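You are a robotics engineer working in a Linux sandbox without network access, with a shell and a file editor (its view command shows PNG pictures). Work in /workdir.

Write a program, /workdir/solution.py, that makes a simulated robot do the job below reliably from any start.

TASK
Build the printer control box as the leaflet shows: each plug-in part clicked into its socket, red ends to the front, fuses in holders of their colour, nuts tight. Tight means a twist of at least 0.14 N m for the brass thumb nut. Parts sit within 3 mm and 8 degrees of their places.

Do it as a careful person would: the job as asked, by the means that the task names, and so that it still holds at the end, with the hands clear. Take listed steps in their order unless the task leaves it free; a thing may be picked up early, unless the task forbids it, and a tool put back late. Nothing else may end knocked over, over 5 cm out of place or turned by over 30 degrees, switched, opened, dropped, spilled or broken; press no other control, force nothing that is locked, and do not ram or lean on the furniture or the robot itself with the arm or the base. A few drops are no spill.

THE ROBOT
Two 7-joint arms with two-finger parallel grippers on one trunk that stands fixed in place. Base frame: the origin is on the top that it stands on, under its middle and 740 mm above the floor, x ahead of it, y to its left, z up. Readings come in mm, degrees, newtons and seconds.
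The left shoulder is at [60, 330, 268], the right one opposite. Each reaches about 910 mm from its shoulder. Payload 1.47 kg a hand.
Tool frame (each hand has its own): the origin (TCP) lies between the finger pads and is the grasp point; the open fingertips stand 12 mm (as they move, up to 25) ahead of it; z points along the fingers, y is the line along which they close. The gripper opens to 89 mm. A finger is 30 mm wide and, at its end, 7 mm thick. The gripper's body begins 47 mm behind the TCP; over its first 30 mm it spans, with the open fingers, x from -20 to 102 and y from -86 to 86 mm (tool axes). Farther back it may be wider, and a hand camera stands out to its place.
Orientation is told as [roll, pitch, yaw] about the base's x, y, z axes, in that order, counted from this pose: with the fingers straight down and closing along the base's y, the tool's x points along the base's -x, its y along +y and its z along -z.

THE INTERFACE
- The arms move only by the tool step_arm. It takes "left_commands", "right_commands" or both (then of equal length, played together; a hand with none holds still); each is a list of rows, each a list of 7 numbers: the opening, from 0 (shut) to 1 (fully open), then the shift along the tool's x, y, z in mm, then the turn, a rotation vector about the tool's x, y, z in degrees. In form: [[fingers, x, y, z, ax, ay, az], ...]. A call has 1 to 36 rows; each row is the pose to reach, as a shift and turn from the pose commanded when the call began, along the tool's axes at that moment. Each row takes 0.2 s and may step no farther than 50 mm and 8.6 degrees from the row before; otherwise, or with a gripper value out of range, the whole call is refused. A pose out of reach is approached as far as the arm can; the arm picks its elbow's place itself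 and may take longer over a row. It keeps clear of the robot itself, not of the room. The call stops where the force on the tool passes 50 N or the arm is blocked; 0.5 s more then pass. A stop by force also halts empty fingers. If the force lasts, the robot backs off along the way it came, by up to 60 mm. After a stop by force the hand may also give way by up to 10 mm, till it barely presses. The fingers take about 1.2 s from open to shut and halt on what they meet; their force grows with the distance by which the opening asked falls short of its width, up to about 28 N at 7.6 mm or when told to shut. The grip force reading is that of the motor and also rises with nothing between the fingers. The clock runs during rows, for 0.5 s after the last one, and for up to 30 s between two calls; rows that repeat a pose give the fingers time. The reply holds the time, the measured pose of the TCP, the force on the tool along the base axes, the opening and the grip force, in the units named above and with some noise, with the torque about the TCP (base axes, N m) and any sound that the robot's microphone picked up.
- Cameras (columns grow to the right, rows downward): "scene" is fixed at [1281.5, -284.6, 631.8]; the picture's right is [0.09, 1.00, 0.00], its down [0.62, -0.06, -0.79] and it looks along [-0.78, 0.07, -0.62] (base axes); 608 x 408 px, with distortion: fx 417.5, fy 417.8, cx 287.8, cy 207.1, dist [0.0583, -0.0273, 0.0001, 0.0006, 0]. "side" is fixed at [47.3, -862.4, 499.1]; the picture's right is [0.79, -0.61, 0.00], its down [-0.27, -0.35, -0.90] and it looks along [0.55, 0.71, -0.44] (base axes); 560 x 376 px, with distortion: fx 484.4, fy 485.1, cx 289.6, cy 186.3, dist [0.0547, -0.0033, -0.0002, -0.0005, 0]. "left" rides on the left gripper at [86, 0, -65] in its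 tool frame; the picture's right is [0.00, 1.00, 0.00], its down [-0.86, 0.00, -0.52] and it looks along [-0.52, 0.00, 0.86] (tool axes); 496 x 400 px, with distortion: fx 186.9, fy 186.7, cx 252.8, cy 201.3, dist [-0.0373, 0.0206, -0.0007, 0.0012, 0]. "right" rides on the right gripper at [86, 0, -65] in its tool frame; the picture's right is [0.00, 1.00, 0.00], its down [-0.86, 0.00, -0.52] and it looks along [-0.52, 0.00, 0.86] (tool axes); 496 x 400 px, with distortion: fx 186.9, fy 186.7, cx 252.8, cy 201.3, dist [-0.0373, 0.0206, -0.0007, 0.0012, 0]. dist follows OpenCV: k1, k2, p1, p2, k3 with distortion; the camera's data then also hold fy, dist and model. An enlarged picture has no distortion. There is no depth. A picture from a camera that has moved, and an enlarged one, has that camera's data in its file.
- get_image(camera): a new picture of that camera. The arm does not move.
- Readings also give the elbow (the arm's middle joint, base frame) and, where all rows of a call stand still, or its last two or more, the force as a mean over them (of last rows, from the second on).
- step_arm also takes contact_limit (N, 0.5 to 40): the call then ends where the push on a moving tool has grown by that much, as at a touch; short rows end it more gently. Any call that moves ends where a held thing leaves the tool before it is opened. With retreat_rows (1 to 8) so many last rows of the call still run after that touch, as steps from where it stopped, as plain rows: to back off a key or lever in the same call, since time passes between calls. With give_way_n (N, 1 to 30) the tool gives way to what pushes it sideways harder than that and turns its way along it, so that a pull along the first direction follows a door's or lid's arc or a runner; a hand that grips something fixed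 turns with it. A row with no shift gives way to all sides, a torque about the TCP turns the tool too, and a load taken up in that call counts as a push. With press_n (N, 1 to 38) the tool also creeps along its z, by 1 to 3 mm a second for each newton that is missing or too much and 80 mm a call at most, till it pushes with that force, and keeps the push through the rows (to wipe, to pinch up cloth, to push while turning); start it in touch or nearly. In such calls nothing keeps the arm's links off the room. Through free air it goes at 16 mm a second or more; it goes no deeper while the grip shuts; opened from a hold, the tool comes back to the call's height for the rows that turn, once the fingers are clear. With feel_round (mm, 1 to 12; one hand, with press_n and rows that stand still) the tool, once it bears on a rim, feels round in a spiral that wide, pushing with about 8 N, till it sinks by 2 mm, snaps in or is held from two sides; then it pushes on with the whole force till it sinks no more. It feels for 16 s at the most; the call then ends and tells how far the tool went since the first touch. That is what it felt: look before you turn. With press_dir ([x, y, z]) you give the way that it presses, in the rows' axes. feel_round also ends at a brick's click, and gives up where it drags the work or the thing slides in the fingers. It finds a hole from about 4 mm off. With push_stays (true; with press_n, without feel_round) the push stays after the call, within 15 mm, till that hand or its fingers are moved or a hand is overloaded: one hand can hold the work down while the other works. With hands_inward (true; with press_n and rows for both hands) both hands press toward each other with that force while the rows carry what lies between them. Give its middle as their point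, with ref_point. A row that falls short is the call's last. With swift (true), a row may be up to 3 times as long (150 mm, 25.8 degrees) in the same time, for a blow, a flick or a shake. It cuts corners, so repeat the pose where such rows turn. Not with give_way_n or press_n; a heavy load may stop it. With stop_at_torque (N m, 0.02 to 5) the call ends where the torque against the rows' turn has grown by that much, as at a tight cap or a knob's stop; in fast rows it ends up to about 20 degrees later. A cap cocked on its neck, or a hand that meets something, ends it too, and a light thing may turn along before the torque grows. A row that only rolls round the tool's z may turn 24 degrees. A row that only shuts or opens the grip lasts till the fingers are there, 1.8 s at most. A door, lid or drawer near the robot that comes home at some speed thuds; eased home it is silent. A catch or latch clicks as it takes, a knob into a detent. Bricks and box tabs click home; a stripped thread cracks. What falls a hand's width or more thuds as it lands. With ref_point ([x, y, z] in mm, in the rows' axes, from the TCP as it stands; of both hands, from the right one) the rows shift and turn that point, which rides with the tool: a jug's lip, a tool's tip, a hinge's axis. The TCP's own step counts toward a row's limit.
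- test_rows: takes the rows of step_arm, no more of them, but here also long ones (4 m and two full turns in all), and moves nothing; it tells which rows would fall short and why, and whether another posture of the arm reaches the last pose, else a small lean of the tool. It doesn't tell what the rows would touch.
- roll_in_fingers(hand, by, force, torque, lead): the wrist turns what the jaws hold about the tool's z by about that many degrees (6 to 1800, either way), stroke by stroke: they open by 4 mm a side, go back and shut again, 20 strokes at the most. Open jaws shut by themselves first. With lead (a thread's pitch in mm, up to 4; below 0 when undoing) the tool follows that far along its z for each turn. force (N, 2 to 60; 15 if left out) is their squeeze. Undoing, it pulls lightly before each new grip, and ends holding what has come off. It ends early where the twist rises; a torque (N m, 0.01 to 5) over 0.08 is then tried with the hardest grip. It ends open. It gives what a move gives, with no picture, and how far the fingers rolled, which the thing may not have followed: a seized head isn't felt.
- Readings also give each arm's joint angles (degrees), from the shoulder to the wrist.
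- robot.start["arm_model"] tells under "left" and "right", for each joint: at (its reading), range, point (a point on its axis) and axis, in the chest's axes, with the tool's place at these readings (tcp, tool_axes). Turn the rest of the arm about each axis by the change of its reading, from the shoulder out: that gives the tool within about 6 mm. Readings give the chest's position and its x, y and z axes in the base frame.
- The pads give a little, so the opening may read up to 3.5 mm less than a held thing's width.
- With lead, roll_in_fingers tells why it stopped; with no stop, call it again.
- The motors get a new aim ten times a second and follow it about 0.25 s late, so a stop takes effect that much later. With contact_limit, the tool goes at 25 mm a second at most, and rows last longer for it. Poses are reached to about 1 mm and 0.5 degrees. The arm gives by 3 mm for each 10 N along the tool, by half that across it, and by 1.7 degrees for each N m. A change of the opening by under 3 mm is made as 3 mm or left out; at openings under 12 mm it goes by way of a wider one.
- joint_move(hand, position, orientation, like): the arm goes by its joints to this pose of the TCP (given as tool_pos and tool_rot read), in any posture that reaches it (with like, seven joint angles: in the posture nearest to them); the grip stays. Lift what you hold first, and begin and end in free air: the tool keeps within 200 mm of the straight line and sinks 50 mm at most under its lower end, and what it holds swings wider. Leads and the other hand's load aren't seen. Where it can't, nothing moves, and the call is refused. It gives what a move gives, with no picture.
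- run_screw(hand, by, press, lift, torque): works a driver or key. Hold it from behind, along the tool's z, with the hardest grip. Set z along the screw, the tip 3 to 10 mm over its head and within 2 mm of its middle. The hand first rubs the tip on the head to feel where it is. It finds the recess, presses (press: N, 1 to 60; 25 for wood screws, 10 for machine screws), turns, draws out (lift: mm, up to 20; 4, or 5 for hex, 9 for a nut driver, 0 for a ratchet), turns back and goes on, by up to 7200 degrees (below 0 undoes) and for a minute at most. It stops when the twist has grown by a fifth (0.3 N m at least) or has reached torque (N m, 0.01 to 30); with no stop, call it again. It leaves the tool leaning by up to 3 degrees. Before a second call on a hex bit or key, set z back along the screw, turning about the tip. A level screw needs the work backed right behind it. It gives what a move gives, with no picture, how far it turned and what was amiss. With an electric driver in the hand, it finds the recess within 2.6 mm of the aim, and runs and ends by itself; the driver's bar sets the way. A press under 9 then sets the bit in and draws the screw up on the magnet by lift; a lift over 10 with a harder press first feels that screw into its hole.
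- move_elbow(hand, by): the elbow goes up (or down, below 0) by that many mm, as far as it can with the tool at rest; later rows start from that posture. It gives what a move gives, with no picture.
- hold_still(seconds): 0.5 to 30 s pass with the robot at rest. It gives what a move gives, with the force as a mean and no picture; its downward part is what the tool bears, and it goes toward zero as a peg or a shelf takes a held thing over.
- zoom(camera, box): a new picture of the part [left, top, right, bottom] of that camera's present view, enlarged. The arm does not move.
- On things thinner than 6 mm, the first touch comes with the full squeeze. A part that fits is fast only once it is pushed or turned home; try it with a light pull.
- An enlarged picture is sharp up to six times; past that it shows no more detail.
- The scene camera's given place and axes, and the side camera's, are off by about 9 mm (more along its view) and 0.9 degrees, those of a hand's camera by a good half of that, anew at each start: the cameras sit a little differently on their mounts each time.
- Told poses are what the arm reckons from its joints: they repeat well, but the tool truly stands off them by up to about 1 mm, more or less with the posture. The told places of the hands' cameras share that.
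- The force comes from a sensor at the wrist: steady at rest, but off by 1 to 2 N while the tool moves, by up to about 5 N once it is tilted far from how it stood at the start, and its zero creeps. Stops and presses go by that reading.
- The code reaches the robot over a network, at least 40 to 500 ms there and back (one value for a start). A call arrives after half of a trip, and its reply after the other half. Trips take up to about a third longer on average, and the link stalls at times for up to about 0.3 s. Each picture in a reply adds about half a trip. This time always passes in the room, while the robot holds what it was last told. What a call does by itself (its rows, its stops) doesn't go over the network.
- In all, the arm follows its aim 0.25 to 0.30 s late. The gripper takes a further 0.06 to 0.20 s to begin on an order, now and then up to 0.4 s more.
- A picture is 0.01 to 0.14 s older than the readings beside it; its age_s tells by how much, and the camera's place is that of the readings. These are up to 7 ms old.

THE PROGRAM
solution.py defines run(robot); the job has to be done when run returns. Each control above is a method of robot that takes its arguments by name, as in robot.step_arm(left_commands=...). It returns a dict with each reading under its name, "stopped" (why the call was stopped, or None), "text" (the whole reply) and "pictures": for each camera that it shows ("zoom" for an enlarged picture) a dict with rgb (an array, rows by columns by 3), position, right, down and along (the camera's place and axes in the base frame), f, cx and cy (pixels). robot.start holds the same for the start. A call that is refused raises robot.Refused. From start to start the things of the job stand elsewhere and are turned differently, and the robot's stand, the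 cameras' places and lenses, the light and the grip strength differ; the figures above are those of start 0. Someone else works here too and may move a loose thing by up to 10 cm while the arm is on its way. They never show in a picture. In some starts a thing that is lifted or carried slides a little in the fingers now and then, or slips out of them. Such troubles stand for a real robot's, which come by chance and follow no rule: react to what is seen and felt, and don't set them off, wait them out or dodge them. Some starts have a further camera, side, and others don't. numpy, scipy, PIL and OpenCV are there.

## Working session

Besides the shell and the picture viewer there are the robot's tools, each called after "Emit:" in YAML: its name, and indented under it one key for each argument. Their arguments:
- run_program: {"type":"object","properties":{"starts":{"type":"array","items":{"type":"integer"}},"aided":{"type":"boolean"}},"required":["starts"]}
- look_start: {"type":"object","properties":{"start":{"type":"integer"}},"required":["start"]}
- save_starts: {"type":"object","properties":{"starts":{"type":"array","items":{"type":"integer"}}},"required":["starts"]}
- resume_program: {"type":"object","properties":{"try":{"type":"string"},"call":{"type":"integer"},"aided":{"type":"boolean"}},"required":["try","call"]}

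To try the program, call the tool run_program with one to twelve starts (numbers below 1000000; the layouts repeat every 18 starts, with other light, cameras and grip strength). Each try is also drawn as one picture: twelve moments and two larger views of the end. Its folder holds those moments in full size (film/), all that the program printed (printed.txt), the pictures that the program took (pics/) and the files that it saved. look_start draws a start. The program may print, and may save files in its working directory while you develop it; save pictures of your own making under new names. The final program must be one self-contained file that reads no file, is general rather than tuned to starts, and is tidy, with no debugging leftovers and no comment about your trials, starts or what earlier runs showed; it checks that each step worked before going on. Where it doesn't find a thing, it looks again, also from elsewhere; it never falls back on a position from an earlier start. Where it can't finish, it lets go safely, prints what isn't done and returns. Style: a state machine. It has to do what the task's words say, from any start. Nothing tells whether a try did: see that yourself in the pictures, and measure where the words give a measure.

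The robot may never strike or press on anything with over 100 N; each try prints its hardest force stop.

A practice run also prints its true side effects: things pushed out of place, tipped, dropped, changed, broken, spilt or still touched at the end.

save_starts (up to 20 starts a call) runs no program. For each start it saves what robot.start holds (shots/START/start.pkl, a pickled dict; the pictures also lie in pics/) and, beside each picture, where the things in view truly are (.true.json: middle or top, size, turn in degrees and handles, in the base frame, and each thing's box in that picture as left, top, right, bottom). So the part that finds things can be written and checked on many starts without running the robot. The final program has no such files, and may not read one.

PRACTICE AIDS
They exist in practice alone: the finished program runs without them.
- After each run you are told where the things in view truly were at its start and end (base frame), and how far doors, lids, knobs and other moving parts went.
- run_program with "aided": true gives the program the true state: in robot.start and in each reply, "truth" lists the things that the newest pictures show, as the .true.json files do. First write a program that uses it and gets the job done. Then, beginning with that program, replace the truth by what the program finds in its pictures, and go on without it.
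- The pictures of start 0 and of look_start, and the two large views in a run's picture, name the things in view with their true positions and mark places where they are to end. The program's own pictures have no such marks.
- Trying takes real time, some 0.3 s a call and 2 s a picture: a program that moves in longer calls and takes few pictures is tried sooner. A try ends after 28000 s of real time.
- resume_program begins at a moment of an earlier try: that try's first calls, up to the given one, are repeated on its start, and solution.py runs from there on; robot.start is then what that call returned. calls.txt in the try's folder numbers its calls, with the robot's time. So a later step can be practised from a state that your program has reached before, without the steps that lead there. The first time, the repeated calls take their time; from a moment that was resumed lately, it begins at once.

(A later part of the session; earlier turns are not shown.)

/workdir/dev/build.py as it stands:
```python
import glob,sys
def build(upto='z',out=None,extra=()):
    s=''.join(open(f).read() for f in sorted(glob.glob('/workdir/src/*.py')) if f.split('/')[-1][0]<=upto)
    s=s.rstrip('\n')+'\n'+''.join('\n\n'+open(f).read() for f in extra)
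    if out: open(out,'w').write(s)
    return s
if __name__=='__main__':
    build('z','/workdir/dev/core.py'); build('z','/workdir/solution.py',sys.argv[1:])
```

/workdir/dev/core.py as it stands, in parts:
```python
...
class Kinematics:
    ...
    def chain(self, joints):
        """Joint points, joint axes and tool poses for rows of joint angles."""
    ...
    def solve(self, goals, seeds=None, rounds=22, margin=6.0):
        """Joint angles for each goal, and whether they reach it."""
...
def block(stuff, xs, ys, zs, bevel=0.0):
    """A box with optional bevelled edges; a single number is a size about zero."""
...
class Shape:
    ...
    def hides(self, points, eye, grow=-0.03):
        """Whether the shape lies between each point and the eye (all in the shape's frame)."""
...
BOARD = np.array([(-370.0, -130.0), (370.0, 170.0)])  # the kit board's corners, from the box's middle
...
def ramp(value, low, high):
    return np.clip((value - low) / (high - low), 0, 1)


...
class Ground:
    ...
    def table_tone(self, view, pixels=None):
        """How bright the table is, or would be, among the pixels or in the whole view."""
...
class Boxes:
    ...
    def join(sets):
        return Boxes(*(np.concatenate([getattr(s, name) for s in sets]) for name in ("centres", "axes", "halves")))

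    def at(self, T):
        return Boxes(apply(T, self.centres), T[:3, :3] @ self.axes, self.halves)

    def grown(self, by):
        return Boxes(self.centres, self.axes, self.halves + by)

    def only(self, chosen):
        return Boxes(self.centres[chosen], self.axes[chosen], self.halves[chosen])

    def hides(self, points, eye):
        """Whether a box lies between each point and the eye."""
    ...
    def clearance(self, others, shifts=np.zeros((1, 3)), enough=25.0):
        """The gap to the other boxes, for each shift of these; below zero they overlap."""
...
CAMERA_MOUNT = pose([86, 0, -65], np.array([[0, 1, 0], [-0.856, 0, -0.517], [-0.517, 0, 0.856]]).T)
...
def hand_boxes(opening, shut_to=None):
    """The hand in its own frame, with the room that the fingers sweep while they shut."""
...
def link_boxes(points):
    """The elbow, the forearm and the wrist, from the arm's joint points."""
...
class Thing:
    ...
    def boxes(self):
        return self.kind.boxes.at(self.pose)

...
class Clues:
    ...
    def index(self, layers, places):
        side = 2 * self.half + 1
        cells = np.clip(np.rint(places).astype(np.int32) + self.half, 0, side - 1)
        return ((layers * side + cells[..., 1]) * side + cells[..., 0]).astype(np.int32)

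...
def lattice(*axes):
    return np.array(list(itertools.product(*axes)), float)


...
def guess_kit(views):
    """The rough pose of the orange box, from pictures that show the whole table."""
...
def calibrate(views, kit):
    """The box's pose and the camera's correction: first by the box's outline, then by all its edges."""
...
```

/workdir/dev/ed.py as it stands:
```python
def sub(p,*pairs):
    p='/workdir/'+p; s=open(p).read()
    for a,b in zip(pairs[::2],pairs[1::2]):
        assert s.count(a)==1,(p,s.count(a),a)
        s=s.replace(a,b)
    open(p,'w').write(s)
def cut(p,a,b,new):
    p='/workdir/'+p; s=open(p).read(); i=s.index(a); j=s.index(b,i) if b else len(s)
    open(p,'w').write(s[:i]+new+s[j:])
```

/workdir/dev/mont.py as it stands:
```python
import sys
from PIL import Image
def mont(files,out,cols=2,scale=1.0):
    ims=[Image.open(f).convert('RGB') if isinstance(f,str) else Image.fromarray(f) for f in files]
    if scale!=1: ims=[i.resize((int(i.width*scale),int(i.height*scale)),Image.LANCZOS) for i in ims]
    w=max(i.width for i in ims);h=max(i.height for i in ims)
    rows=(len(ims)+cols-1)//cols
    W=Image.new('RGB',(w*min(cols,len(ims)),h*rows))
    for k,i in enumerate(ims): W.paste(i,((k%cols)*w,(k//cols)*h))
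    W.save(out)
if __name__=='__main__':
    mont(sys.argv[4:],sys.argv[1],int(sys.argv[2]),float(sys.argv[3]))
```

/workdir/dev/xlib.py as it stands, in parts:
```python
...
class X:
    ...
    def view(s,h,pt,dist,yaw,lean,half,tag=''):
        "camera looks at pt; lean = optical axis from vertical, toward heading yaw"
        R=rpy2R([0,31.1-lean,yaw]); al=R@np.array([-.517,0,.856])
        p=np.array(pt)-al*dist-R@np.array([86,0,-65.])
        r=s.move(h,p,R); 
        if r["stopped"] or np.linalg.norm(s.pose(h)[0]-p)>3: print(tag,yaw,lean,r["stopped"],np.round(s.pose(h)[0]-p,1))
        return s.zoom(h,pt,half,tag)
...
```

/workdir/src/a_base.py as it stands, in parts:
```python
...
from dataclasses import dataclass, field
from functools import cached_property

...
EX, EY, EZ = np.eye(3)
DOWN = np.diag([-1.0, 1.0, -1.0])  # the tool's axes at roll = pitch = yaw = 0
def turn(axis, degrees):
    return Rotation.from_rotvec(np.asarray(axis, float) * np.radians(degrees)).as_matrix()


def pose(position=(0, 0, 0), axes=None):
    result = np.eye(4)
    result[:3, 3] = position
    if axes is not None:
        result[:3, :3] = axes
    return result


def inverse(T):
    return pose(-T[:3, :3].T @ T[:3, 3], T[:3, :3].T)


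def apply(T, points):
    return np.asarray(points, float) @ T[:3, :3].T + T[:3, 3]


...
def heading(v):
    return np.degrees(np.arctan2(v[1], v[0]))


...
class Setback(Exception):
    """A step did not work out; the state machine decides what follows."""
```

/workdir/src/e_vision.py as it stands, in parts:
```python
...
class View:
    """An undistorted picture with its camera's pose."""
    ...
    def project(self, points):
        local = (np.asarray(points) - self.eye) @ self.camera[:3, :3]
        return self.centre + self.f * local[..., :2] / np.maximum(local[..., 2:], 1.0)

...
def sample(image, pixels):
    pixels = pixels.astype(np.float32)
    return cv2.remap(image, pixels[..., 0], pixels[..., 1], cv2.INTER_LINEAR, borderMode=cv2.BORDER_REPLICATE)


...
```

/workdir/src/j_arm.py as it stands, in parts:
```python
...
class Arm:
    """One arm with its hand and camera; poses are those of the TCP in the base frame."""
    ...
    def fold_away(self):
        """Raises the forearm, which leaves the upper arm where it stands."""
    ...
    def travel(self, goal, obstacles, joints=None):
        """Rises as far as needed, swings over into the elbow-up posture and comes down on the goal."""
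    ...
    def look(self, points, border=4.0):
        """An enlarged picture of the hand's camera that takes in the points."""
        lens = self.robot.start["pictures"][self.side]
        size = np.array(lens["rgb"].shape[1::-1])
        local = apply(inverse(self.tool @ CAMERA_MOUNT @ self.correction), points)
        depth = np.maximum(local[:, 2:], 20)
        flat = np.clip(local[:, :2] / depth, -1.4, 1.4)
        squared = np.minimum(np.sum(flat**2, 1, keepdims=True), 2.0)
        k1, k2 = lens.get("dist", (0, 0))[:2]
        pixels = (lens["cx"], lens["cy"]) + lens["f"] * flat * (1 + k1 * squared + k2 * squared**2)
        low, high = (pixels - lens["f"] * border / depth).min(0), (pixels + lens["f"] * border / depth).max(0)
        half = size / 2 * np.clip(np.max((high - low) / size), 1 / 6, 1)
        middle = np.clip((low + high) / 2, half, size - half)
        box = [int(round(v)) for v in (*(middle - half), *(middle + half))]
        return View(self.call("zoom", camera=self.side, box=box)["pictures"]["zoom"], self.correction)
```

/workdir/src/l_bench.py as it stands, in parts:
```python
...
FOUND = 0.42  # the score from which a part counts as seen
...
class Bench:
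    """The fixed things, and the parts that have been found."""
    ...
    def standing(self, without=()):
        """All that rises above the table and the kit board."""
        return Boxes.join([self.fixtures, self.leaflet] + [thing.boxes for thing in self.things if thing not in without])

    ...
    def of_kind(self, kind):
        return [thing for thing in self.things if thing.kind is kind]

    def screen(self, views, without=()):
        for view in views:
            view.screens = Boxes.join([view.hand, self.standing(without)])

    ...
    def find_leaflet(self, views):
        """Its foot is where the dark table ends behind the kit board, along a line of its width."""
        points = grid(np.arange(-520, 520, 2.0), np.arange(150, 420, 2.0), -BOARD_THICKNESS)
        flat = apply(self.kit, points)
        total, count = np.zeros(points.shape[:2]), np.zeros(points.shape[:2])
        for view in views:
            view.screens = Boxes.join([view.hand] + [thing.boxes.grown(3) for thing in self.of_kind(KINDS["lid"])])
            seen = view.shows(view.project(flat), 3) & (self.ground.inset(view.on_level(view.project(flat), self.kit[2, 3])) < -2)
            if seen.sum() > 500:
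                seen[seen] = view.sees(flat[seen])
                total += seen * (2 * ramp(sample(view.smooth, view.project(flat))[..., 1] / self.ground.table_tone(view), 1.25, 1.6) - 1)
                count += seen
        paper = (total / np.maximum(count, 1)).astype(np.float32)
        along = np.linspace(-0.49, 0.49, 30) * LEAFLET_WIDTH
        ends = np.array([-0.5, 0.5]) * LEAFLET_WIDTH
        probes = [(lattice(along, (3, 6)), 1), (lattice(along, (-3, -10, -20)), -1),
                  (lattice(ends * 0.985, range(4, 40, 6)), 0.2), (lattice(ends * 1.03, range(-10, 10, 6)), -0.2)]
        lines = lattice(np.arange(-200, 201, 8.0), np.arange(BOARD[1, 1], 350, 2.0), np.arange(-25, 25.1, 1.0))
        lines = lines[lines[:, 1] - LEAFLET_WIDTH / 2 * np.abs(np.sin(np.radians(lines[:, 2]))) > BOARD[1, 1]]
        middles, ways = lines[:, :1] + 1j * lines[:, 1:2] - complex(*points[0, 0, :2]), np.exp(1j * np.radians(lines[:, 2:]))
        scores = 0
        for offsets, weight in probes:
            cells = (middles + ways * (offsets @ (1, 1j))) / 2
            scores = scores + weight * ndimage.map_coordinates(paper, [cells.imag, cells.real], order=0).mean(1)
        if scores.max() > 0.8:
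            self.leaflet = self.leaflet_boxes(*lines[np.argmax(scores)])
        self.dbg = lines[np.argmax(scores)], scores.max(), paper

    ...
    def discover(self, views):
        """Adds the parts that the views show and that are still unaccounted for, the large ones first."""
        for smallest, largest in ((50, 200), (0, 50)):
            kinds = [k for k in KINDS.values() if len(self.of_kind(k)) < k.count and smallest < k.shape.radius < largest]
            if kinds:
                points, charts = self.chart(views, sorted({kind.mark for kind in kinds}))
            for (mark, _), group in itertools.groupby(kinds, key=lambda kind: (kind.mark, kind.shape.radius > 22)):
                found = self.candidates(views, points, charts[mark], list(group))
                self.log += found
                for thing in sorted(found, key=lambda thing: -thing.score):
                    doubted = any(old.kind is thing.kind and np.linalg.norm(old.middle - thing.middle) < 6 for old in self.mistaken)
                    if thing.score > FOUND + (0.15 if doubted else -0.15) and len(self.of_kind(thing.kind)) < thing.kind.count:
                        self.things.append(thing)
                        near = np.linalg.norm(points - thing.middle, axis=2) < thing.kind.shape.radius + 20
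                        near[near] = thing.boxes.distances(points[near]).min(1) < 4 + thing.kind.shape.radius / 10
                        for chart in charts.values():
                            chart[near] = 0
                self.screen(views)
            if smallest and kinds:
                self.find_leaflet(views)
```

View /tmp/a.png

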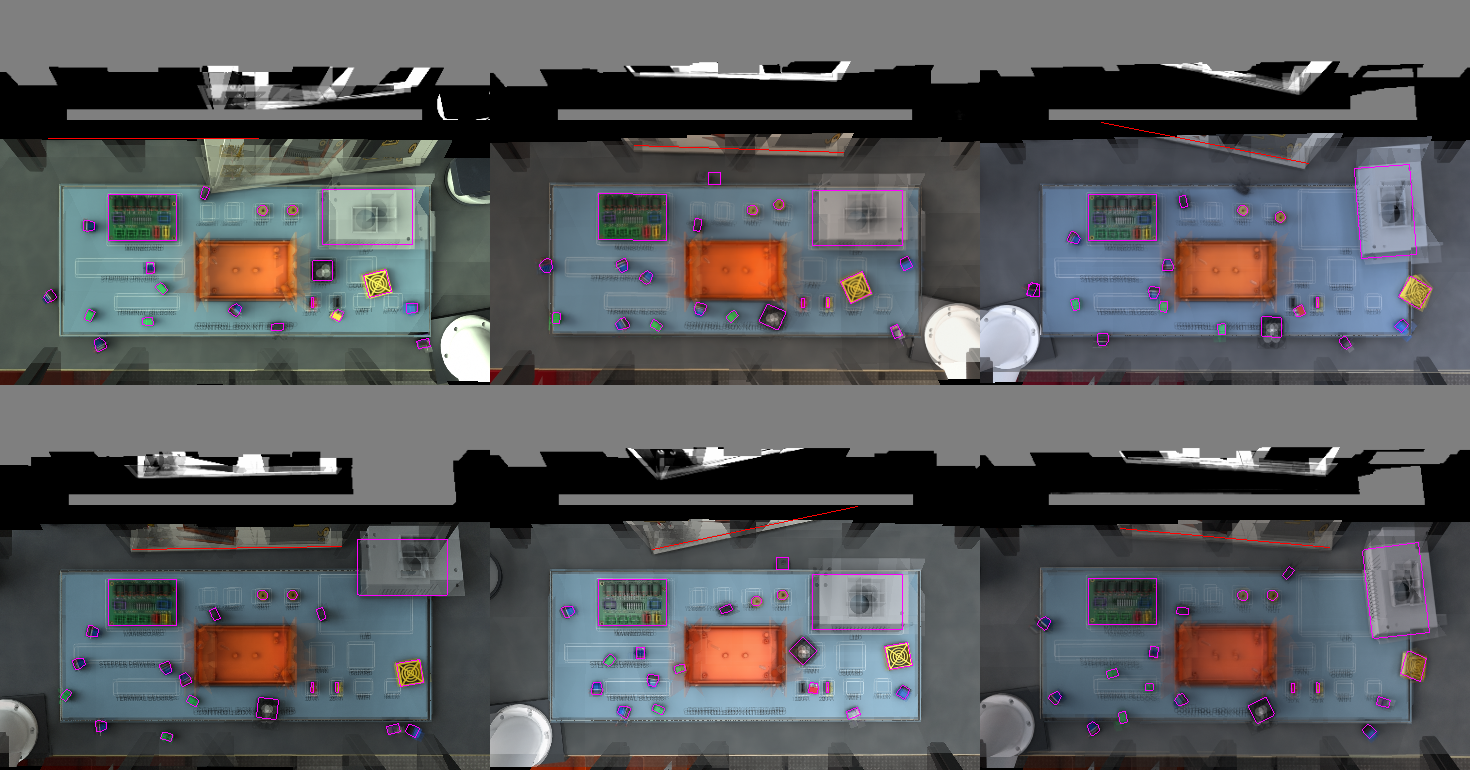

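```bash
cd /workdir && ls runs/009_start120 runs/009_start120/film | head -40; f=$(ls runs/009_start120/film/* | sed -n '1p;2p;3p;4p;5p;12p'); python3 dev/mont.py /tmp/a.png 3 0.7 $f
```

```text
runs/009_start120:
calls.txt
film
film.png
log.pkl
pics
printed.txt
solution.py

runs/009_start120/film:
00_0s.png
01_19s.png
02_32s.png
03_48s.png
04_67s.png
05_87s.png
06_98s.png
07_118s.png
08_141s.png
09_169s.png
10_189s.png
11_212s.png
```

View /tmp/a.png

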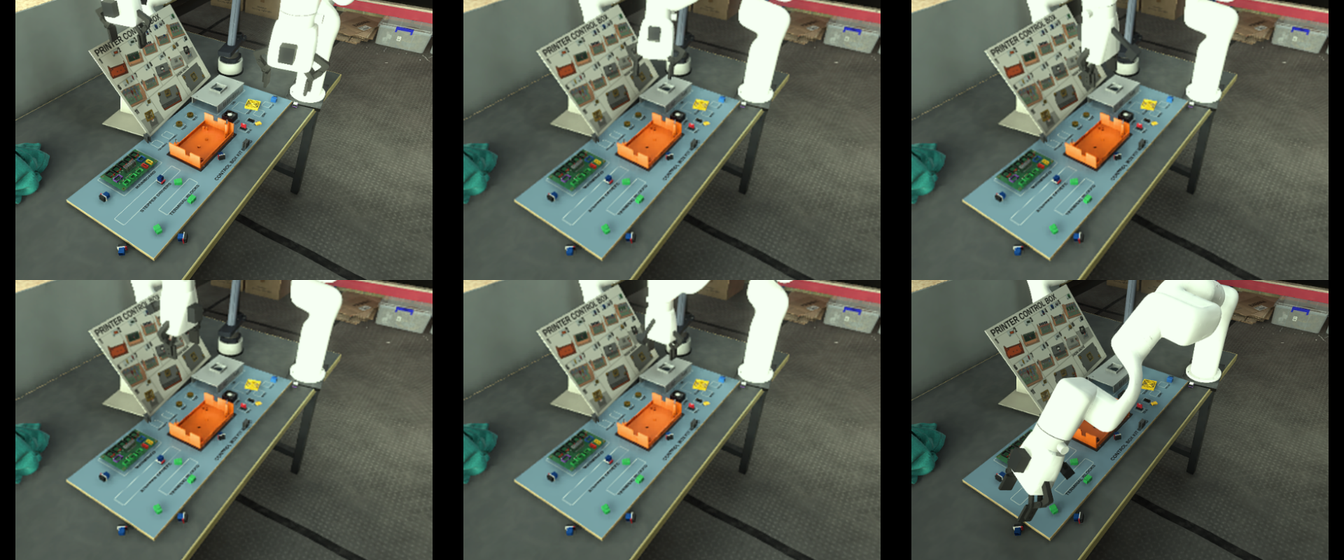

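```bash
cd /workdir && PYTHONPATH=dev python3 - <<'E'
from ed import *
sub('src/l_bench.py','''                total += seen * (2 * ramp(sample(view.smooth, view.project(flat))[..., 1] / self.ground.table_tone(view), 1.25, 1.6) - 1)
''','''            if np.sum(seen & near) > 500:
                tone = sample(view.smooth, view.project(flat))[..., 0] + 1
                total += seen * (2 * ramp(tone / np.percentile(tone[seen & near], 40), 1.15, 1.5) - 1)
''','''        flat = apply(self.kit, points)
''','''        flat, near = apply(self.kit, points), points[..., 1] < BOARD[1, 1] + 45
''','view.screens = Boxes.join([view.hand, self.standing(without)])','view.screens = Boxes.join([view.hand, self.standing(without), self.floor.grown(-3).only([0])])',
'''                    if thing.score > FOUND + (0.15 if doubted else -0.15) and len(self.of_kind(thing.kind)) < thing.kind.count:
''','''                    crowded = any(thing.boxes.clearance(other.boxes, enough=1.0)[0] < -3 for other in self.things)
                    if thing.score > FOUND + (0.15 if doubted or crowded else -0.12) and len(self.of_kind(thing.kind)) < thing.kind.count:
''')
sub('src/j_arm.py','''["zoom"], self.correction)''','''["zoom"], self.correction, hand_boxes(self.width).at(self.tool))''')
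E
cat > src/m_eyes.py <<'E'
# ----------------------------------------------------------------------------
# Looking with the hand's camera
# ----------------------------------------------------------------------------
# (lean of the line of sight, tilt of the tool, cost)
STANCES = ((35, 0, 0), (42, 18, 8), (52, 38, 20), (62, 52, 35), (22, -12, 25), (68, 62, 60))
# (bearing from the arm's own, lean, tilt, distance)
CALIBRATION_VIEWS = ((-130, 25, 0, 230), (-70, 45, 30, 230), (-10, 15, -5, 200), (20, 50, 40, 260), (70, 40, 15, 220), (130, 25, 0, 230))


def angle_apart(a, b):
    return np.abs((np.asarray(a) - b + 180) % 360 - 180)


class Eyes:
    """Takes the hand's camera to where it sees what is asked for."""

    def __init__(self, arm, bench):
        self.arm, self.bench = arm, bench

    def go_to_any(self, goals, costs, suits=lambda goal: True):
        """Goes to the cheapest goal that the arm can take; its index."""
        obstacles, bulk = self.bench.obstacles(), self.arm.bulk()
        joints, reached = self.arm.kinematics.solve(goals)
        order = np.argsort(np.array(costs) + 0.15 * np.abs(joints - self.arm.joints).max(1))
        fit = (k for k in order if reached[k] and bulk.at(goals[k]).clearance(obstacles)[0] > 12
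               and link_boxes(self.arm.kinematics.chain(joints[k])[0][0]).clearance(obstacles, enough=1.0)[0] > -15 and suits(goals[k]))
        for k in itertools.islice(fit, 5):
            try:
                self.arm.travel(goals[k], obstacles, joints[k])
                return k
            except Setback:
                continue
        raise Setback("there is no place to look from")

    def stand_to_see(self, target, away, bearing_cost, stances=STANCES, without=()):
        choices = list(itertools.product(range(0, 360, 15), stances))
        goals = []
        for bearing, (lean, tilt, _) in choices:
            axes = turn(EZ, bearing) @ turn(EY, -tilt) @ DOWN
            goals.append(pose(target + away * turn(EZ, bearing) @ turn(EY, -lean) @ EZ - axes @ CAMERA_MOUNT[:3, 3], axes))
        screens, rim = self.bench.standing(without), target + lattice((-8, 8), (-8, 8), (0,))
        hidden = [screens.hides(rim, (goal @ CAMERA_MOUNT)[:3, 3]).mean() if without else 0 for goal in goals]
        costs = [bearing_cost(bearing) + stance[2] + 150 * share for (bearing, stance), share in zip(choices, hidden)]
        return choices[self.go_to_any(goals, costs)][0]

    def box_views(self, spin):
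        kit, views = self.bench.kit, []
        outward = heading(kit[:3, 3] - self.arm.kinematics.shoulder) + spin
        for bearing, lean, tilt, away in CALIBRATION_VIEWS:
            self.stand_to_see(apply(kit, (0, 0, 20)), away, partial(angle_apart, outward + bearing), ((lean, tilt, 0), (25, 0, 30)))
            views.append(self.arm.look(apply(kit, block("", 180, 110, (0, 55)).corners), 25))
            views[-1].screens = views[-1].hand.grown(4)
        return views

    def close_views(self, thing, bearings, count=2):
        """Pictures of a part from sides other than the given bearings, which are added to."""
        radius, views = thing.kind.shape.radius, []

        def sameness(bearing):
            return sum(weight * max(80 - angle_apart(bearing, used), 0) for used, weight in zip(bearings[::-1], (1.5, 0.6, 0.6)))

        for _ in range(count):
            bearings.append(self.stand_to_see(thing.middle, 145 + 0.6 * radius, sameness, without=[thing]))
            views.append(self.arm.look(thing.corners, 22))
        return views

    def survey_views(self, height, stations, spin):
        """Pictures of the whole search area, from stations along the kit board, facing its back and then its front."""
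        kit, views = self.bench.kit, []
        tiles = lattice(np.linspace(-400, 400, 5), (-80, 165), (0,))
        for x, facing in [(x, 1) for x in stations] + [(x, -1) for x in stations[::-1]]:
            shares = np.linspace(1, 0.4, 9)
            goals = [kit @ pose((x * share, 20 - 35 * facing, height), turn(EZ, 90 * facing + spin) @ DOWN) for share in shares]
            try:
                self.go_to_any(goals, -1000 * shares, lambda goal: np.linalg.norm((goal[:3, 3] - self.arm.kinematics.shoulder)[:2]) > 235)
            except Setback:
                continue
            views.append(self.arm.look(apply(kit, tiles), 200))
            for tile in tiles:
                if np.linalg.norm((apply(kit, tile) - views[-1].eye)[:2]) < 360:
                    views.append(self.arm.look(apply(kit, block("", 210, 245, (-12, 0)).corners + tile), 0))
        return views


E
sed -i 's/^from functools import cached_property/from functools import cached_property, partial/' src/a_base.py
cat > dev/x2.py <<'E'
import pickle, time
_f=open('log.txt','w')
def print(*a): _f.write(' '.join(map(str,a))+'\n'); _f.flush()
def run(robot):
    kit = guess_kit([View(p) for p in robot.start["pictures"].values()])
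    arm, idle = sorted((Arm(robot, s) for s in ("left", "right")), key=lambda a: apply(inverse(kit), a.kinematics.shoulder)[1])
    idle.fold_away(); log=[]; look=arm.look; tag=['box']
    def keep(*a):
        v=look(*a); log.append(dict(arm.readings['pictures']['zoom'], tag=tag[0], tool=arm.tool, q=arm.joints, t=arm.readings['time_s'], truth=arm.readings.get('truth'))); return v
    arm.look=keep
    sh=[arm.kinematics.shoulder, idle.kinematics.shoulder]
    K, C, score = calibrate(Eyes(arm, Bench(kit, sh)).box_views(0), kit)
    print('K', np.round(K[:3, 3], 1), round(heading(K[:3, 0]), 2), np.round(C[:3, 3], 1), round(score, 2))
    arm.correction = C; tag[0]=(0,)
    Eyes(arm, Bench(K, sh)).survey_views(250,(-300,0,300),0)
    print('t', arm.readings['time_s'], 'cpu', time.process_time(), len(log))
    pickle.dump(dict(log=log, K=K, C=C, kit=kit, side=arm.side, start=robot.start), open('log.pkl', 'wb'))
E
python3 dev/build.py dev/x2.py; df -h /workdir | tail -1
```

```text
/dev/vda        252G  2.8G   79G   4% /
```

Emit:
run_program:
  starts: [3,4,8,10,11,12,13,16,17,0]
  aided: true

```text
start 3: the program ran to its end; ended at 65 s after 60 calls; force stops 0; side effects: none; picture: runs/011_start3/film.png
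truly, at the start (base frame, mm): green mainboard middle [360.0, -85.0, 26.0], turned 0.0 degrees; cable grommet middle [504.0, -46.0, 18.0], turned 130.0 degrees; cable grommet middle [521.0, -291.0, 18.0], turned 18.0 degrees; control box lid middle [810.0, -87.0, 29.0], turned 0.0 degrees; stepper driver middle [184.0, -207.0, 5.0], turned 173.0 degrees; stepper driver middle [199.0, -268.0, 15.0], turned 47.0 degrees; stepper driver middle [226.0, -89.0, 15.0], turned 165.0 degrees; stepper driver middle [440.0, -226.0, 15.0], turned 75.0 degrees; stepper driver middle [421.0, -186.0, 18.0], turned 0.0 degrees; terminal block middle [270.0, -220.0, 13.0], turned -163.0 degrees; terminal block middle [682.0, -308.0, 13.0], turned -44.0 degrees; terminal block middle [408.0, -282.0, 13.0], turned -137.0 degrees; red fuse middle [649.0, -271.0, 10.0], turned 46.0 degrees; yellow fuse middle [749.0, -257.0, 17.0], turned 0.0 degrees; wifi module middle [914.0, -186.0, 16.0], turned 153.0 degrees; blue relay middle [886.0, -338.0, 5.0], turned 73.0 degrees
truly, at the end (base frame, mm): green mainboard middle [360.0, -85.0, 26.0], turned 0.0 degrees; cable grommet middle [504.0, -46.0, 18.0], turned 130.0 degrees; cable grommet middle [521.0, -291.0, 18.0], turned 18.0 degrees; control box lid middle [810.0, -87.0, 29.0], turned 0.0 degrees; stepper driver middle [184.0, -207.0, 5.0], turned 173.0 degrees; stepper driver middle [199.0, -268.0, 15.0], turned 47.0 degrees; stepper driver middle [226.0, -89.0, 15.0], turned 165.0 degrees; stepper driver middle [440.0, -226.0, 15.0], turned 75.0 degrees; stepper driver middle [421.0, -186.0, 18.0], turned 0.0 degrees; terminal block middle [270.0, -220.0, 13.0], turned -163.0 degrees; terminal block middle [682.0, -308.0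, 13.0], turned -44.0 degrees; terminal block middle [408.0, -282.0, 13.0], turned -137.0 degrees; red fuse middle [649.0, -271.0, 10.0], turned 46.0 degrees; yellow fuse middle [749.0, -257.0, 17.0], turned 0.0 degrees; wifi module middle [914.0, -186.0, 16.0], turned 153.0 degrees; blue relay middle [886.0, -338.0, 5.0], turned 73.0 degrees

start 4: the program ran to its end; ended at 65 s after 59 calls; force stops 0; side effects: none; picture: runs/011_start4/film.png
truly, at the start (base frame, mm): green mainboard middle [349.0, -110.0, 30.0], turned -5.0 degrees; cable grommet middle [518.0, -80.0, 22.0], turned 123.0 degrees; cable grommet middle [552.0, -347.0, 22.0], turned 175.0 degrees; control box lid middle [850.0, -104.0, 32.0], turned -101.0 degrees; stepper driver middle [265.0, -303.0, 18.0], turned -54.0 degrees; stepper driver middle [239.0, -251.0, 18.0], turned -110.0 degrees; stepper driver middle [245.0, -361.0, 6.0], turned 156.0 degrees; stepper driver middle [420.0, -293.0, 18.0], turned -154.0 degrees; stepper driver middle [376.0, -254.0, 18.0], turned -122.0 degrees; terminal block middle [164.0, -232.0, 5.0], turned 163.0 degrees; terminal block middle [341.0, -280.0, 21.0], turned -5.0 degrees; terminal block middle [466.0, -304.0, 17.0], turned 49.0 degrees; red fuse middle [675.0, -306.0, 21.0], turned -5.0 degrees; yellow fuse middle [725.0, -310.0, 21.0], turned -5.0 degrees; wifi module middle [900.0, -255.0, 20.0], turned -80.0 degrees; blue relay middle [850.0, -243.0, 18.0], turned -35.0 degrees
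truly, at the end (base frame, mm): green mainboard middle [349.0, -110.0, 30.0], turned -5.0 degrees; cable grommet middle [518.0, -80.0, 22.0], turned 123.0 degrees; cable grommet middle [552.0, -347.0, 22.0], turned 175.0 degrees; control box lid middle [850.0, -104.0, 32.0], turned -101.0 degrees; stepper driver middle [265.0, -303.0, 18.0], turned -54.0 degrees; stepper driver middle [239.0, -251.0, 18.0], turned -110.0 degrees; stepper driver middle [245.0, -361.0, 6.0], turned 156.0 degrees; stepper driver middle [420.0, -293.0, 18.0], turned -154.0 degrees; stepper driver middle [376.0, -254.0, 18.0], turned -122.0 degrees; terminal block middle [164.0, -232.0, 5.0], turned 163.0 degrees; terminal block middle [341.0, -280.0, 21.0], turned -5.0 degrees; terminal block middle [466.0, -304.0, 17.0], turned 49.0 degrees; red fuse middle [675.0, -306.0, 21.0], turned -5.0 degrees; yellow fuse middle [725.0, -310.0, 21.0], turned -5.0 degrees; wifi module middle [900.0, -255.0, 20.0], turned -80.0 degrees; blue relay middle [850.0, -243.0, 18.0], turned -35.0 degrees

start 8: the program ran to its end; ended at 55 s after 59 calls; force stops 0; side effects: none; picture: runs/011_start8/film.png
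truly, at the start (base frame, mm): green mainboard middle [765.0, 229.0, 31.0], turned -167.0 degrees; cable grommet middle [599.0, 143.0, 22.0], turned -41.0 degrees; cable grommet middle [514.0, 382.0, 22.0], turned -78.0 degrees; control box lid middle [328.0, 125.0, 33.0], turned -167.0 degrees; stepper driver middle [806.0, 326.0, 19.0], turned 144.0 degrees; stepper driver middle [775.0, 494.0, 7.0], turned -123.0 degrees; stepper driver middle [763.0, 444.0, 19.0], turned -100.0 degrees; stepper driver middle [673.0, 305.0, 19.0], turned -57.0 degrees; stepper driver middle [703.0, 377.0, 19.0], turned 57.0 degrees; terminal block middle [919.0, 355.0, 6.0], turned -43.0 degrees; terminal block middle [700.0, 420.0, 18.0], turned -136.0 degrees; terminal block middle [656.0, 367.0, 18.0], turned 112.0 degrees; red fuse middle [395.0, 316.0, 22.0], turned -167.0 degrees; yellow fuse middle [347.0, 305.0, 22.0], turned -167.0 degrees; wifi module middle [236.0, 299.0, 20.0], turned 36.0 degrees; blue relay middle [147.0, 167.0, 7.0], turned 145.0 degrees
truly, at the end (base frame, mm): green mainboard middle [765.0, 229.0, 31.0], turned -167.0 degrees; cable grommet middle [599.0, 143.0, 22.0], turned -41.0 degrees; cable grommet middle [514.0, 382.0, 22.0], turned -78.0 degrees; control box lid middle [328.0, 125.0, 33.0], turned -167.0 degrees; stepper driver middle [806.0, 326.0, 19.0], turned 144.0 degrees; stepper driver middle [775.0, 494.0, 7.0], turned -123.0 degrees; stepper driver middle [763.0, 444.0, 19.0], turned -100.0 degrees; stepper driver middle [673.0, 305.0, 19.0], turned -57.0 degrees; stepper driver middle [703.0, 377.0, 19.0], turned 57.0 degrees; terminal block middle [919.0, 355.0, 6.0], turned -43.0 degrees; terminal block middle [700.0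, 420.0, 18.0], turned -136.0 degrees; terminal block middle [656.0, 367.0, 18.0], turned 112.0 degrees; red fuse middle [395.0, 316.0, 22.0], turned -167.0 degrees; yellow fuse middle [347.0, 305.0, 22.0], turned -167.0 degrees; wifi module middle [236.0, 299.0, 20.0], turned 36.0 degrees; blue relay middle [147.0, 167.0, 7.0], turned 145.0 degrees

start 10: the program ran to its end; ended at 47 s after 60 calls; force stops 0; side effects: none; picture: runs/011_start10/film.png
truly, at the start (base frame, mm): green mainboard middle [364.0, -83.0, 26.0], turned 1.0 degrees; cable grommet middle [554.0, -96.0, 18.0], turned 170.0 degrees; cable grommet middle [649.0, -279.0, 18.0], turned 117.0 degrees; control box lid middle [898.0, -83.0, 29.0], turned -179.0 degrees; stepper driver middle [253.0, -267.0, 15.0], turned 153.0 degrees; stepper driver middle [315.0, -206.0, 15.0], turned 33.0 degrees; stepper driver middle [360.0, -263.0, 15.0], turned 46.0 degrees; stepper driver middle [381.0, -183.0, 18.0], turned 1.0 degrees; stepper driver middle [437.0, -250.0, 15.0], turned 132.0 degrees; terminal block middle [202.0, -110.0, 13.0], turned -167.0 degrees; terminal block middle [521.0, -304.0, 13.0], turned 147.0 degrees; terminal block middle [406.0, -225.0, 13.0], turned -93.0 degrees; red fuse middle [699.0, -278.0, 10.0], turned 171.0 degrees; yellow fuse middle [756.0, -249.0, 17.0], turned 1.0 degrees; wifi module middle [819.0, -287.0, 16.0], turned -143.0 degrees; blue relay middle [916.0, -282.0, 15.0], turned 5.0 degrees
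truly, at the end (base frame, mm): green mainboard middle [364.0, -83.0, 26.0], turned 1.0 degrees; cable grommet middle [554.0, -96.0, 18.0], turned 170.0 degrees; cable grommet middle [649.0, -279.0, 18.0], turned 117.0 degrees; control box lid middle [898.0, -83.0, 29.0], turned -179.0 degrees; stepper driver middle [253.0, -267.0, 15.0], turned 153.0 degrees; stepper driver middle [315.0, -206.0, 15.0], turned 33.0 degrees; stepper driver middle [360.0, -263.0, 15.0], turned 46.0 degrees; stepper driver middle [381.0, -183.0, 18.0], turned 1.0 degrees; stepper driver middle [437.0, -250.0, 15.0], turned 132.0 degrees; terminal block middle [202.0, -110.0, 13.0], turned -167.0 degrees; terminal block middle [521.0, -304.0, 13.0], turned 147.0 degrees; terminal block middle [406.0, -225.0, 13.0], turned -93.0 degrees; red fuse middle [699.0, -278.0, 10.0], turned 171.0 degrees; yellow fuse middle [756.0, -249.0, 17.0], turned 1.0 degrees; wifi module middle [819.0, -287.0, 16.0], turned -143.0 degrees; blue relay middle [916.0, -282.0, 15.0], turned 5.0 degrees

start 11: the program ran to its end; ended at 56 s after 59 calls; force stops 0; side effects: none; picture: runs/011_start11/film.png
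truly, at the start (base frame, mm): green mainboard middle [338.0, -122.0, 29.0], turned -12.0 degrees; cable grommet middle [585.0, -85.0, 10.0], turned 171.0 degrees; cable grommet middle [485.0, -180.0, 21.0], turned -117.0 degrees; control box lid middle [778.0, -215.0, 31.0], turned -12.0 degrees; stepper driver middle [282.0, -329.0, 17.0], turned -120.0 degrees; stepper driver middle [200.0, -224.0, 17.0], turned 98.0 degrees; stepper driver middle [186.0, -258.0, 17.0], turned 67.0 degrees; stepper driver middle [498.0, -348.0, 17.0], turned -48.0 degrees; stepper driver middle [395.0, -287.0, 17.0], turned -91.0 degrees; terminal block middle [122.0, -245.0, 5.0], turned 80.0 degrees; terminal block middle [407.0, -347.0, 16.0], turned 19.0 degrees; terminal block middle [447.0, -329.0, 16.0], turned 72.0 degrees; red fuse middle [635.0, -359.0, 20.0], turned -12.0 degrees; yellow fuse middle [684.0, -369.0, 20.0], turned -12.0 degrees; wifi module middle [809.0, -339.0, 18.0], turned -12.0 degrees; blue relay middle [831.0, -483.0, 5.0], turned -35.0 degrees
truly, at the end (base frame, mm): green mainboard middle [338.0, -122.0, 29.0], turned -12.0 degrees; cable grommet middle [585.0, -85.0, 10.0], turned 171.0 degrees; cable grommet middle [485.0, -180.0, 21.0], turned -117.0 degrees; control box lid middle [778.0, -215.0, 31.0], turned -12.0 degrees; stepper driver middle [282.0, -329.0, 17.0], turned -120.0 degrees; stepper driver middle [200.0, -224.0, 17.0], turned 98.0 degrees; stepper driver middle [186.0, -258.0, 17.0], turned 67.0 degrees; stepper driver middle [498.0, -348.0, 17.0], turned -48.0 degrees; stepper driver middle [395.0, -287.0, 17.0], turned -91.0 degrees; terminal block middle [122.0, -245.0, 5.0], turned 80.0 degrees; terminal block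 middle [407.0, -347.0, 16.0], turned 19.0 degrees; terminal block middle [447.0, -329.0, 16.0], turned 72.0 degrees; red fuse middle [635.0, -359.0, 20.0], turned -12.0 degrees; yellow fuse middle [684.0, -369.0, 20.0], turned -12.0 degrees; wifi module middle [809.0, -339.0, 18.0], turned -12.0 degrees; blue relay middle [831.0, -483.0, 5.0], turned -35.0 degrees

start 12: the program ran to its end; ended at 60 s after 59 calls; force stops 0; side effects: none; picture: runs/011_start12/film.png
truly, at the start (base frame, mm): green mainboard middle [663.0, -38.0, 21.0], turned 170.0 degrees; cable grommet middle [435.0, 225.0, 13.0], turned 82.0 degrees; cable grommet middle [531.0, -64.0, 13.0], turned -29.0 degrees; control box lid middle [220.0, 41.0, 24.0], turned 170.0 degrees; stepper driver middle [770.0, -41.0, 10.0], turned 169.0 degrees; stepper driver middle [791.0, 197.0, -2.0], turned -70.0 degrees; stepper driver middle [873.0, 85.0, -2.0], turned 28.0 degrees; stepper driver middle [664.0, 64.0, 13.0], turned 170.0 degrees; stepper driver middle [511.0, 176.0, 10.0], turned -137.0 degrees; terminal block middle [801.0, 137.0, 9.0], turned -34.0 degrees; terminal block middle [689.0, 169.0, 9.0], turned -100.0 degrees; terminal block middle [649.0, 108.0, 9.0], turned -145.0 degrees; red fuse middle [358.0, 189.0, 12.0], turned 170.0 degrees; yellow fuse middle [313.0, 222.0, 5.0], turned -132.0 degrees; wifi module middle [153.0, 308.0, -1.0], turned 2.0 degrees; blue relay middle [163.0, 234.0, 10.0], turned 86.0 degrees
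truly, at the end (base frame, mm): green mainboard middle [663.0, -38.0, 21.0], turned 170.0 degrees; cable grommet middle [435.0, 225.0, 13.0], turned 82.0 degrees; cable grommet middle [531.0, -64.0, 13.0], turned -29.0 degrees; control box lid middle [220.0, 41.0, 24.0], turned 170.0 degrees; stepper driver middle [770.0, -41.0, 10.0], turned 169.0 degrees; stepper driver middle [791.0, 197.0, -2.0], turned -70.0 degrees; stepper driver middle [873.0, 85.0, -2.0], turned 28.0 degrees; stepper driver middle [664.0, 64.0, 13.0], turned 170.0 degrees; stepper driver middle [511.0, 176.0, 10.0], turned -137.0 degrees; terminal block middle [801.0, 137.0, 9.0], turned -34.0 degrees; terminal block middle [689.0, 169.0, 9.0], turned -100.0 degrees; terminal block middle [649.0, 108.0, 9.0], turned -145.0 degrees; red fuse middle [358.0, 189.0, 12.0], turned 170.0 degrees; yellow fuse middle [313.0, 222.0, 5.0], turned -132.0 degrees; wifi module middle [153.0, 308.0, -1.0], turned 2.0 degrees; blue relay middle [163.0, 234.0, 10.0], turned 86.0 degrees

start 13: the program ran to its end; ended at 61 s after 59 calls; force stops 0; side effects: none; picture: runs/011_start13/film.png
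truly, at the start (base frame, mm): green mainboard middle [739.0, 124.0, 24.0], turned -177.0 degrees; cable grommet middle [557.0, 66.0, 16.0], turned -31.0 degrees; cable grommet middle [389.0, 96.0, 16.0], turned -153.0 degrees; control box lid middle [186.0, 82.0, 21.0], turned -77.0 degrees; stepper driver middle [731.0, 354.0, 13.0], turned 137.0 degrees; stepper driver middle [840.0, 328.0, 13.0], turned 63.0 degrees; stepper driver middle [809.0, 238.0, 13.0], turned -32.0 degrees; stepper driver middle [603.0, 310.0, 13.0], turned 155.0 degrees; stepper driver middle [645.0, 210.0, 13.0], turned 108.0 degrees; terminal block middle [862.0, 279.0, 11.0], turned 151.0 degrees; terminal block middle [653.0, 323.0, 11.0], turned -11.0 degrees; terminal block middle [711.0, 227.0, 11.0], turned 19.0 degrees; red fuse middle [389.0, 273.0, 15.0], turned -177.0 degrees; yellow fuse middle [339.0, 270.0, 15.0], turned -177.0 degrees; wifi module middle [261.0, 284.0, 14.0], turned -37.0 degrees; blue relay middle [205.0, 321.0, 13.0], turned -63.0 degrees
truly, at the end (base frame, mm): green mainboard middle [739.0, 124.0, 24.0], turned -177.0 degrees; cable grommet middle [557.0, 66.0, 16.0], turned -31.0 degrees; cable grommet middle [389.0, 96.0, 16.0], turned -153.0 degrees; control box lid middle [186.0, 82.0, 21.0], turned -77.0 degrees; stepper driver middle [731.0, 354.0, 13.0], turned 137.0 degrees; stepper driver middle [840.0, 328.0, 13.0], turned 63.0 degrees; stepper driver middle [809.0, 238.0, 13.0], turned -32.0 degrees; stepper driver middle [603.0, 310.0, 13.0], turned 155.0 degrees; stepper driver middle [645.0, 210.0, 13.0], turned 108.0 degrees; terminal block middle [862.0, 279.0, 11.0], turned 151.0 degrees; terminal block middle [653.0, 323.0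, 11.0], turned -11.0 degrees; terminal block middle [711.0, 227.0, 11.0], turned 19.0 degrees; red fuse middle [389.0, 273.0, 15.0], turned -177.0 degrees; yellow fuse middle [339.0, 270.0, 15.0], turned -177.0 degrees; wifi module middle [261.0, 284.0, 14.0], turned -37.0 degrees; blue relay middle [205.0, 321.0, 13.0], turned -63.0 degrees

start 16: the program ran to its end; ended at 53 s after 59 calls; force stops 0; side effects: none; picture: runs/011_start16/film.png
truly, at the start (base frame, mm): green mainboard middle [364.0, -137.0, 29.0], turned -15.0 degrees; cable grommet middle [429.0, -364.0, 21.0], turned 71.0 degrees; cable grommet middle [559.0, -188.0, 21.0], turned -131.0 degrees; control box lid middle [799.0, -253.0, 31.0], turned -15.0 degrees; stepper driver middle [212.0, -306.0, 17.0], turned -75.0 degrees; stepper driver middle [182.0, -191.0, 17.0], turned 1.0 degrees; stepper driver middle [264.0, -235.0, 17.0], turned -78.0 degrees; stepper driver middle [354.0, -238.0, 21.0], turned -15.0 degrees; stepper driver middle [470.0, -363.0, 17.0], turned 161.0 degrees; terminal block middle [150.0, -247.0, 4.0], turned -106.0 degrees; terminal block middle [371.0, -399.0, 5.0], turned 163.0 degrees; terminal block middle [394.0, -320.0, 16.0], turned 54.0 degrees; red fuse middle [624.0, -393.0, 13.0], turned 123.0 degrees; yellow fuse middle [697.0, -402.0, 20.0], turned -15.0 degrees; wifi module middle [801.0, -524.0, 7.0], turned 23.0 degrees; blue relay middle [876.0, -386.0, 17.0], turned 63.0 degrees
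truly, at the end (base frame, mm): green mainboard middle [364.0, -137.0, 29.0], turned -15.0 degrees; cable grommet middle [429.0, -364.0, 21.0], turned 71.0 degrees; cable grommet middle [559.0, -188.0, 21.0], turned -131.0 degrees; control box lid middle [799.0, -253.0, 31.0], turned -15.0 degrees; stepper driver middle [212.0, -306.0, 17.0], turned -75.0 degrees; stepper driver middle [182.0, -191.0, 17.0], turned 1.0 degrees; stepper driver middle [264.0, -235.0, 17.0], turned -78.0 degrees; stepper driver middle [354.0, -238.0, 21.0], turned -15.0 degrees; stepper driver middle [470.0, -363.0, 17.0], turned 161.0 degrees; terminal block middle [150.0, -247.0, 4.0], turned -106.0 degrees; terminal block middle [371.0, -399.0, 5.0], turned 163.0 degrees; terminal block middle [394.0, -320.0, 16.0], turned 54.0 degrees; red fuse middle [624.0, -393.0, 13.0], turned 123.0 degrees; yellow fuse middle [697.0, -402.0, 20.0], turned -15.0 degrees; wifi module middle [801.0, -524.0, 7.0], turned 23.0 degrees; blue relay middle [876.0, -386.0, 17.0], turned 63.0 degrees

start 17: the program ran to its end; ended at 69 s after 60 calls; force stops 0; side effects: none; picture: runs/011_start17/film.png
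truly, at the start (base frame, mm): green mainboard middle [747.0, 220.0, 29.0], turned -170.0 degrees; cable grommet middle [605.0, 214.0, 21.0], turned 114.0 degrees; cable grommet middle [444.0, 358.0, 21.0], turned 171.0 degrees; control box lid middle [253.0, 135.0, 31.0], turned 173.0 degrees; stepper driver middle [767.0, 484.0, 7.0], turned 134.0 degrees; stepper driver middle [818.0, 380.0, 17.0], turned -137.0 degrees; stepper driver middle [900.0, 278.0, 17.0], turned -23.0 degrees; stepper driver middle [661.0, 298.0, 17.0], turned 29.0 degrees; stepper driver middle [686.0, 355.0, 17.0], turned 108.0 degrees; terminal block middle [738.0, 478.0, 4.0], turned -32.0 degrees; terminal block middle [670.0, 438.0, 16.0], turned -39.0 degrees; terminal block middle [690.0, 401.0, 16.0], turned -155.0 degrees; red fuse middle [398.0, 311.0, 12.0], turned -156.0 degrees; yellow fuse middle [333.0, 316.0, 20.0], turned -170.0 degrees; wifi module middle [165.0, 294.0, 18.0], turned 71.0 degrees; blue relay middle [253.0, 310.0, 17.0], turned 160.0 degrees
truly, at the end (base frame, mm): green mainboard middle [747.0, 220.0, 29.0], turned -170.0 degrees; cable grommet middle [605.0, 214.0, 21.0], turned 114.0 degrees; cable grommet middle [444.0, 358.0, 21.0], turned 171.0 degrees; control box lid middle [253.0, 135.0, 31.0], turned 173.0 degrees; stepper driver middle [767.0, 484.0, 7.0], turned 134.0 degrees; stepper driver middle [818.0, 380.0, 17.0], turned -137.0 degrees; stepper driver middle [900.0, 278.0, 17.0], turned -23.0 degrees; stepper driver middle [661.0, 298.0, 17.0], turned 29.0 degrees; stepper driver middle [686.0, 355.0, 17.0], turned 108.0 degrees; terminal block middle [738.0, 478.0, 4.0], turned -32.0 degrees; terminal block middle [670.0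, 438.0, 16.0], turned -39.0 degrees; terminal block middle [690.0, 401.0, 16.0], turned -155.0 degrees; red fuse middle [398.0, 311.0, 12.0], turned -156.0 degrees; yellow fuse middle [333.0, 316.0, 20.0], turned -170.0 degrees; wifi module middle [165.0, 294.0, 18.0], turned 71.0 degrees; blue relay middle [253.0, 310.0, 17.0], turned 160.0 degrees

start 0: the program ran to its end; ended at 72 s after 59 calls; force stops 0; side effects: none; picture: runs/011_start0/film.png
truly, at the start (base frame, mm): green mainboard middle [332.0, -96.0, 31.0], turned -2.0 degrees; cable grommet middle [464.0, -117.0, 23.0], turned 2.0 degrees; cable grommet middle [496.0, -316.0, 23.0], turned 134.0 degrees; control box lid middle [782.0, -116.0, 33.0], turned -2.0 degrees; stepper driver middle [198.0, -90.0, 19.0], turned 69.0 degrees; stepper driver middle [262.0, -249.0, 19.0], turned 11.0 degrees; stepper driver middle [260.0, -345.0, 7.0], turned 137.0 degrees; stepper driver middle [562.0, -306.0, 19.0], turned 90.0 degrees; stepper driver middle [390.0, -199.0, 23.0], turned -2.0 degrees; terminal block middle [175.0, -200.0, 18.0], turned -14.0 degrees; terminal block middle [353.0, -320.0, 18.0], turned -44.0 degrees; terminal block middle [360.0, -201.0, 18.0], turned 61.0 degrees; red fuse middle [665.0, -281.0, 22.0], turned -2.0 degrees; yellow fuse middle [715.0, -283.0, 22.0], turned -2.0 degrees; wifi module middle [748.0, -332.0, 21.0], turned 45.0 degrees; blue relay middle [914.0, -277.0, 9.0], turned -97.0 degrees
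truly, at the end (base frame, mm): green mainboard middle [332.0, -96.0, 31.0], turned -2.0 degrees; cable grommet middle [464.0, -117.0, 23.0], turned 2.0 degrees; cable grommet middle [496.0, -316.0, 23.0], turned 134.0 degrees; control box lid middle [782.0, -116.0, 33.0], turned -2.0 degrees; stepper driver middle [198.0, -90.0, 19.0], turned 69.0 degrees; stepper driver middle [262.0, -249.0, 19.0], turned 11.0 degrees; stepper driver middle [260.0, -345.0, 7.0], turned 137.0 degrees; stepper driver middle [562.0, -306.0, 19.0], turned 90.0 degrees; stepper driver middle [390.0, -199.0, 23.0], turned -2.0 degrees; terminal block middle [175.0, -200.0, 18.0], turned -14.0 degrees; terminal block middle [353.0, -320.0, 18.0], turned -44.0 degrees; terminal block middle [360.0, -201.0, 18.0], turned 61.0 degrees; red fuse middle [665.0, -281.0, 22.0], turned -2.0 degrees; yellow fuse middle [715.0, -283.0, 22.0], turned -2.0 degrees; wifi module middle [748.0, -332.0, 21.0], turned 45.0 degrees; blue relay middle [914.0, -277.0, 9.0], turned -97.0 degrees
```

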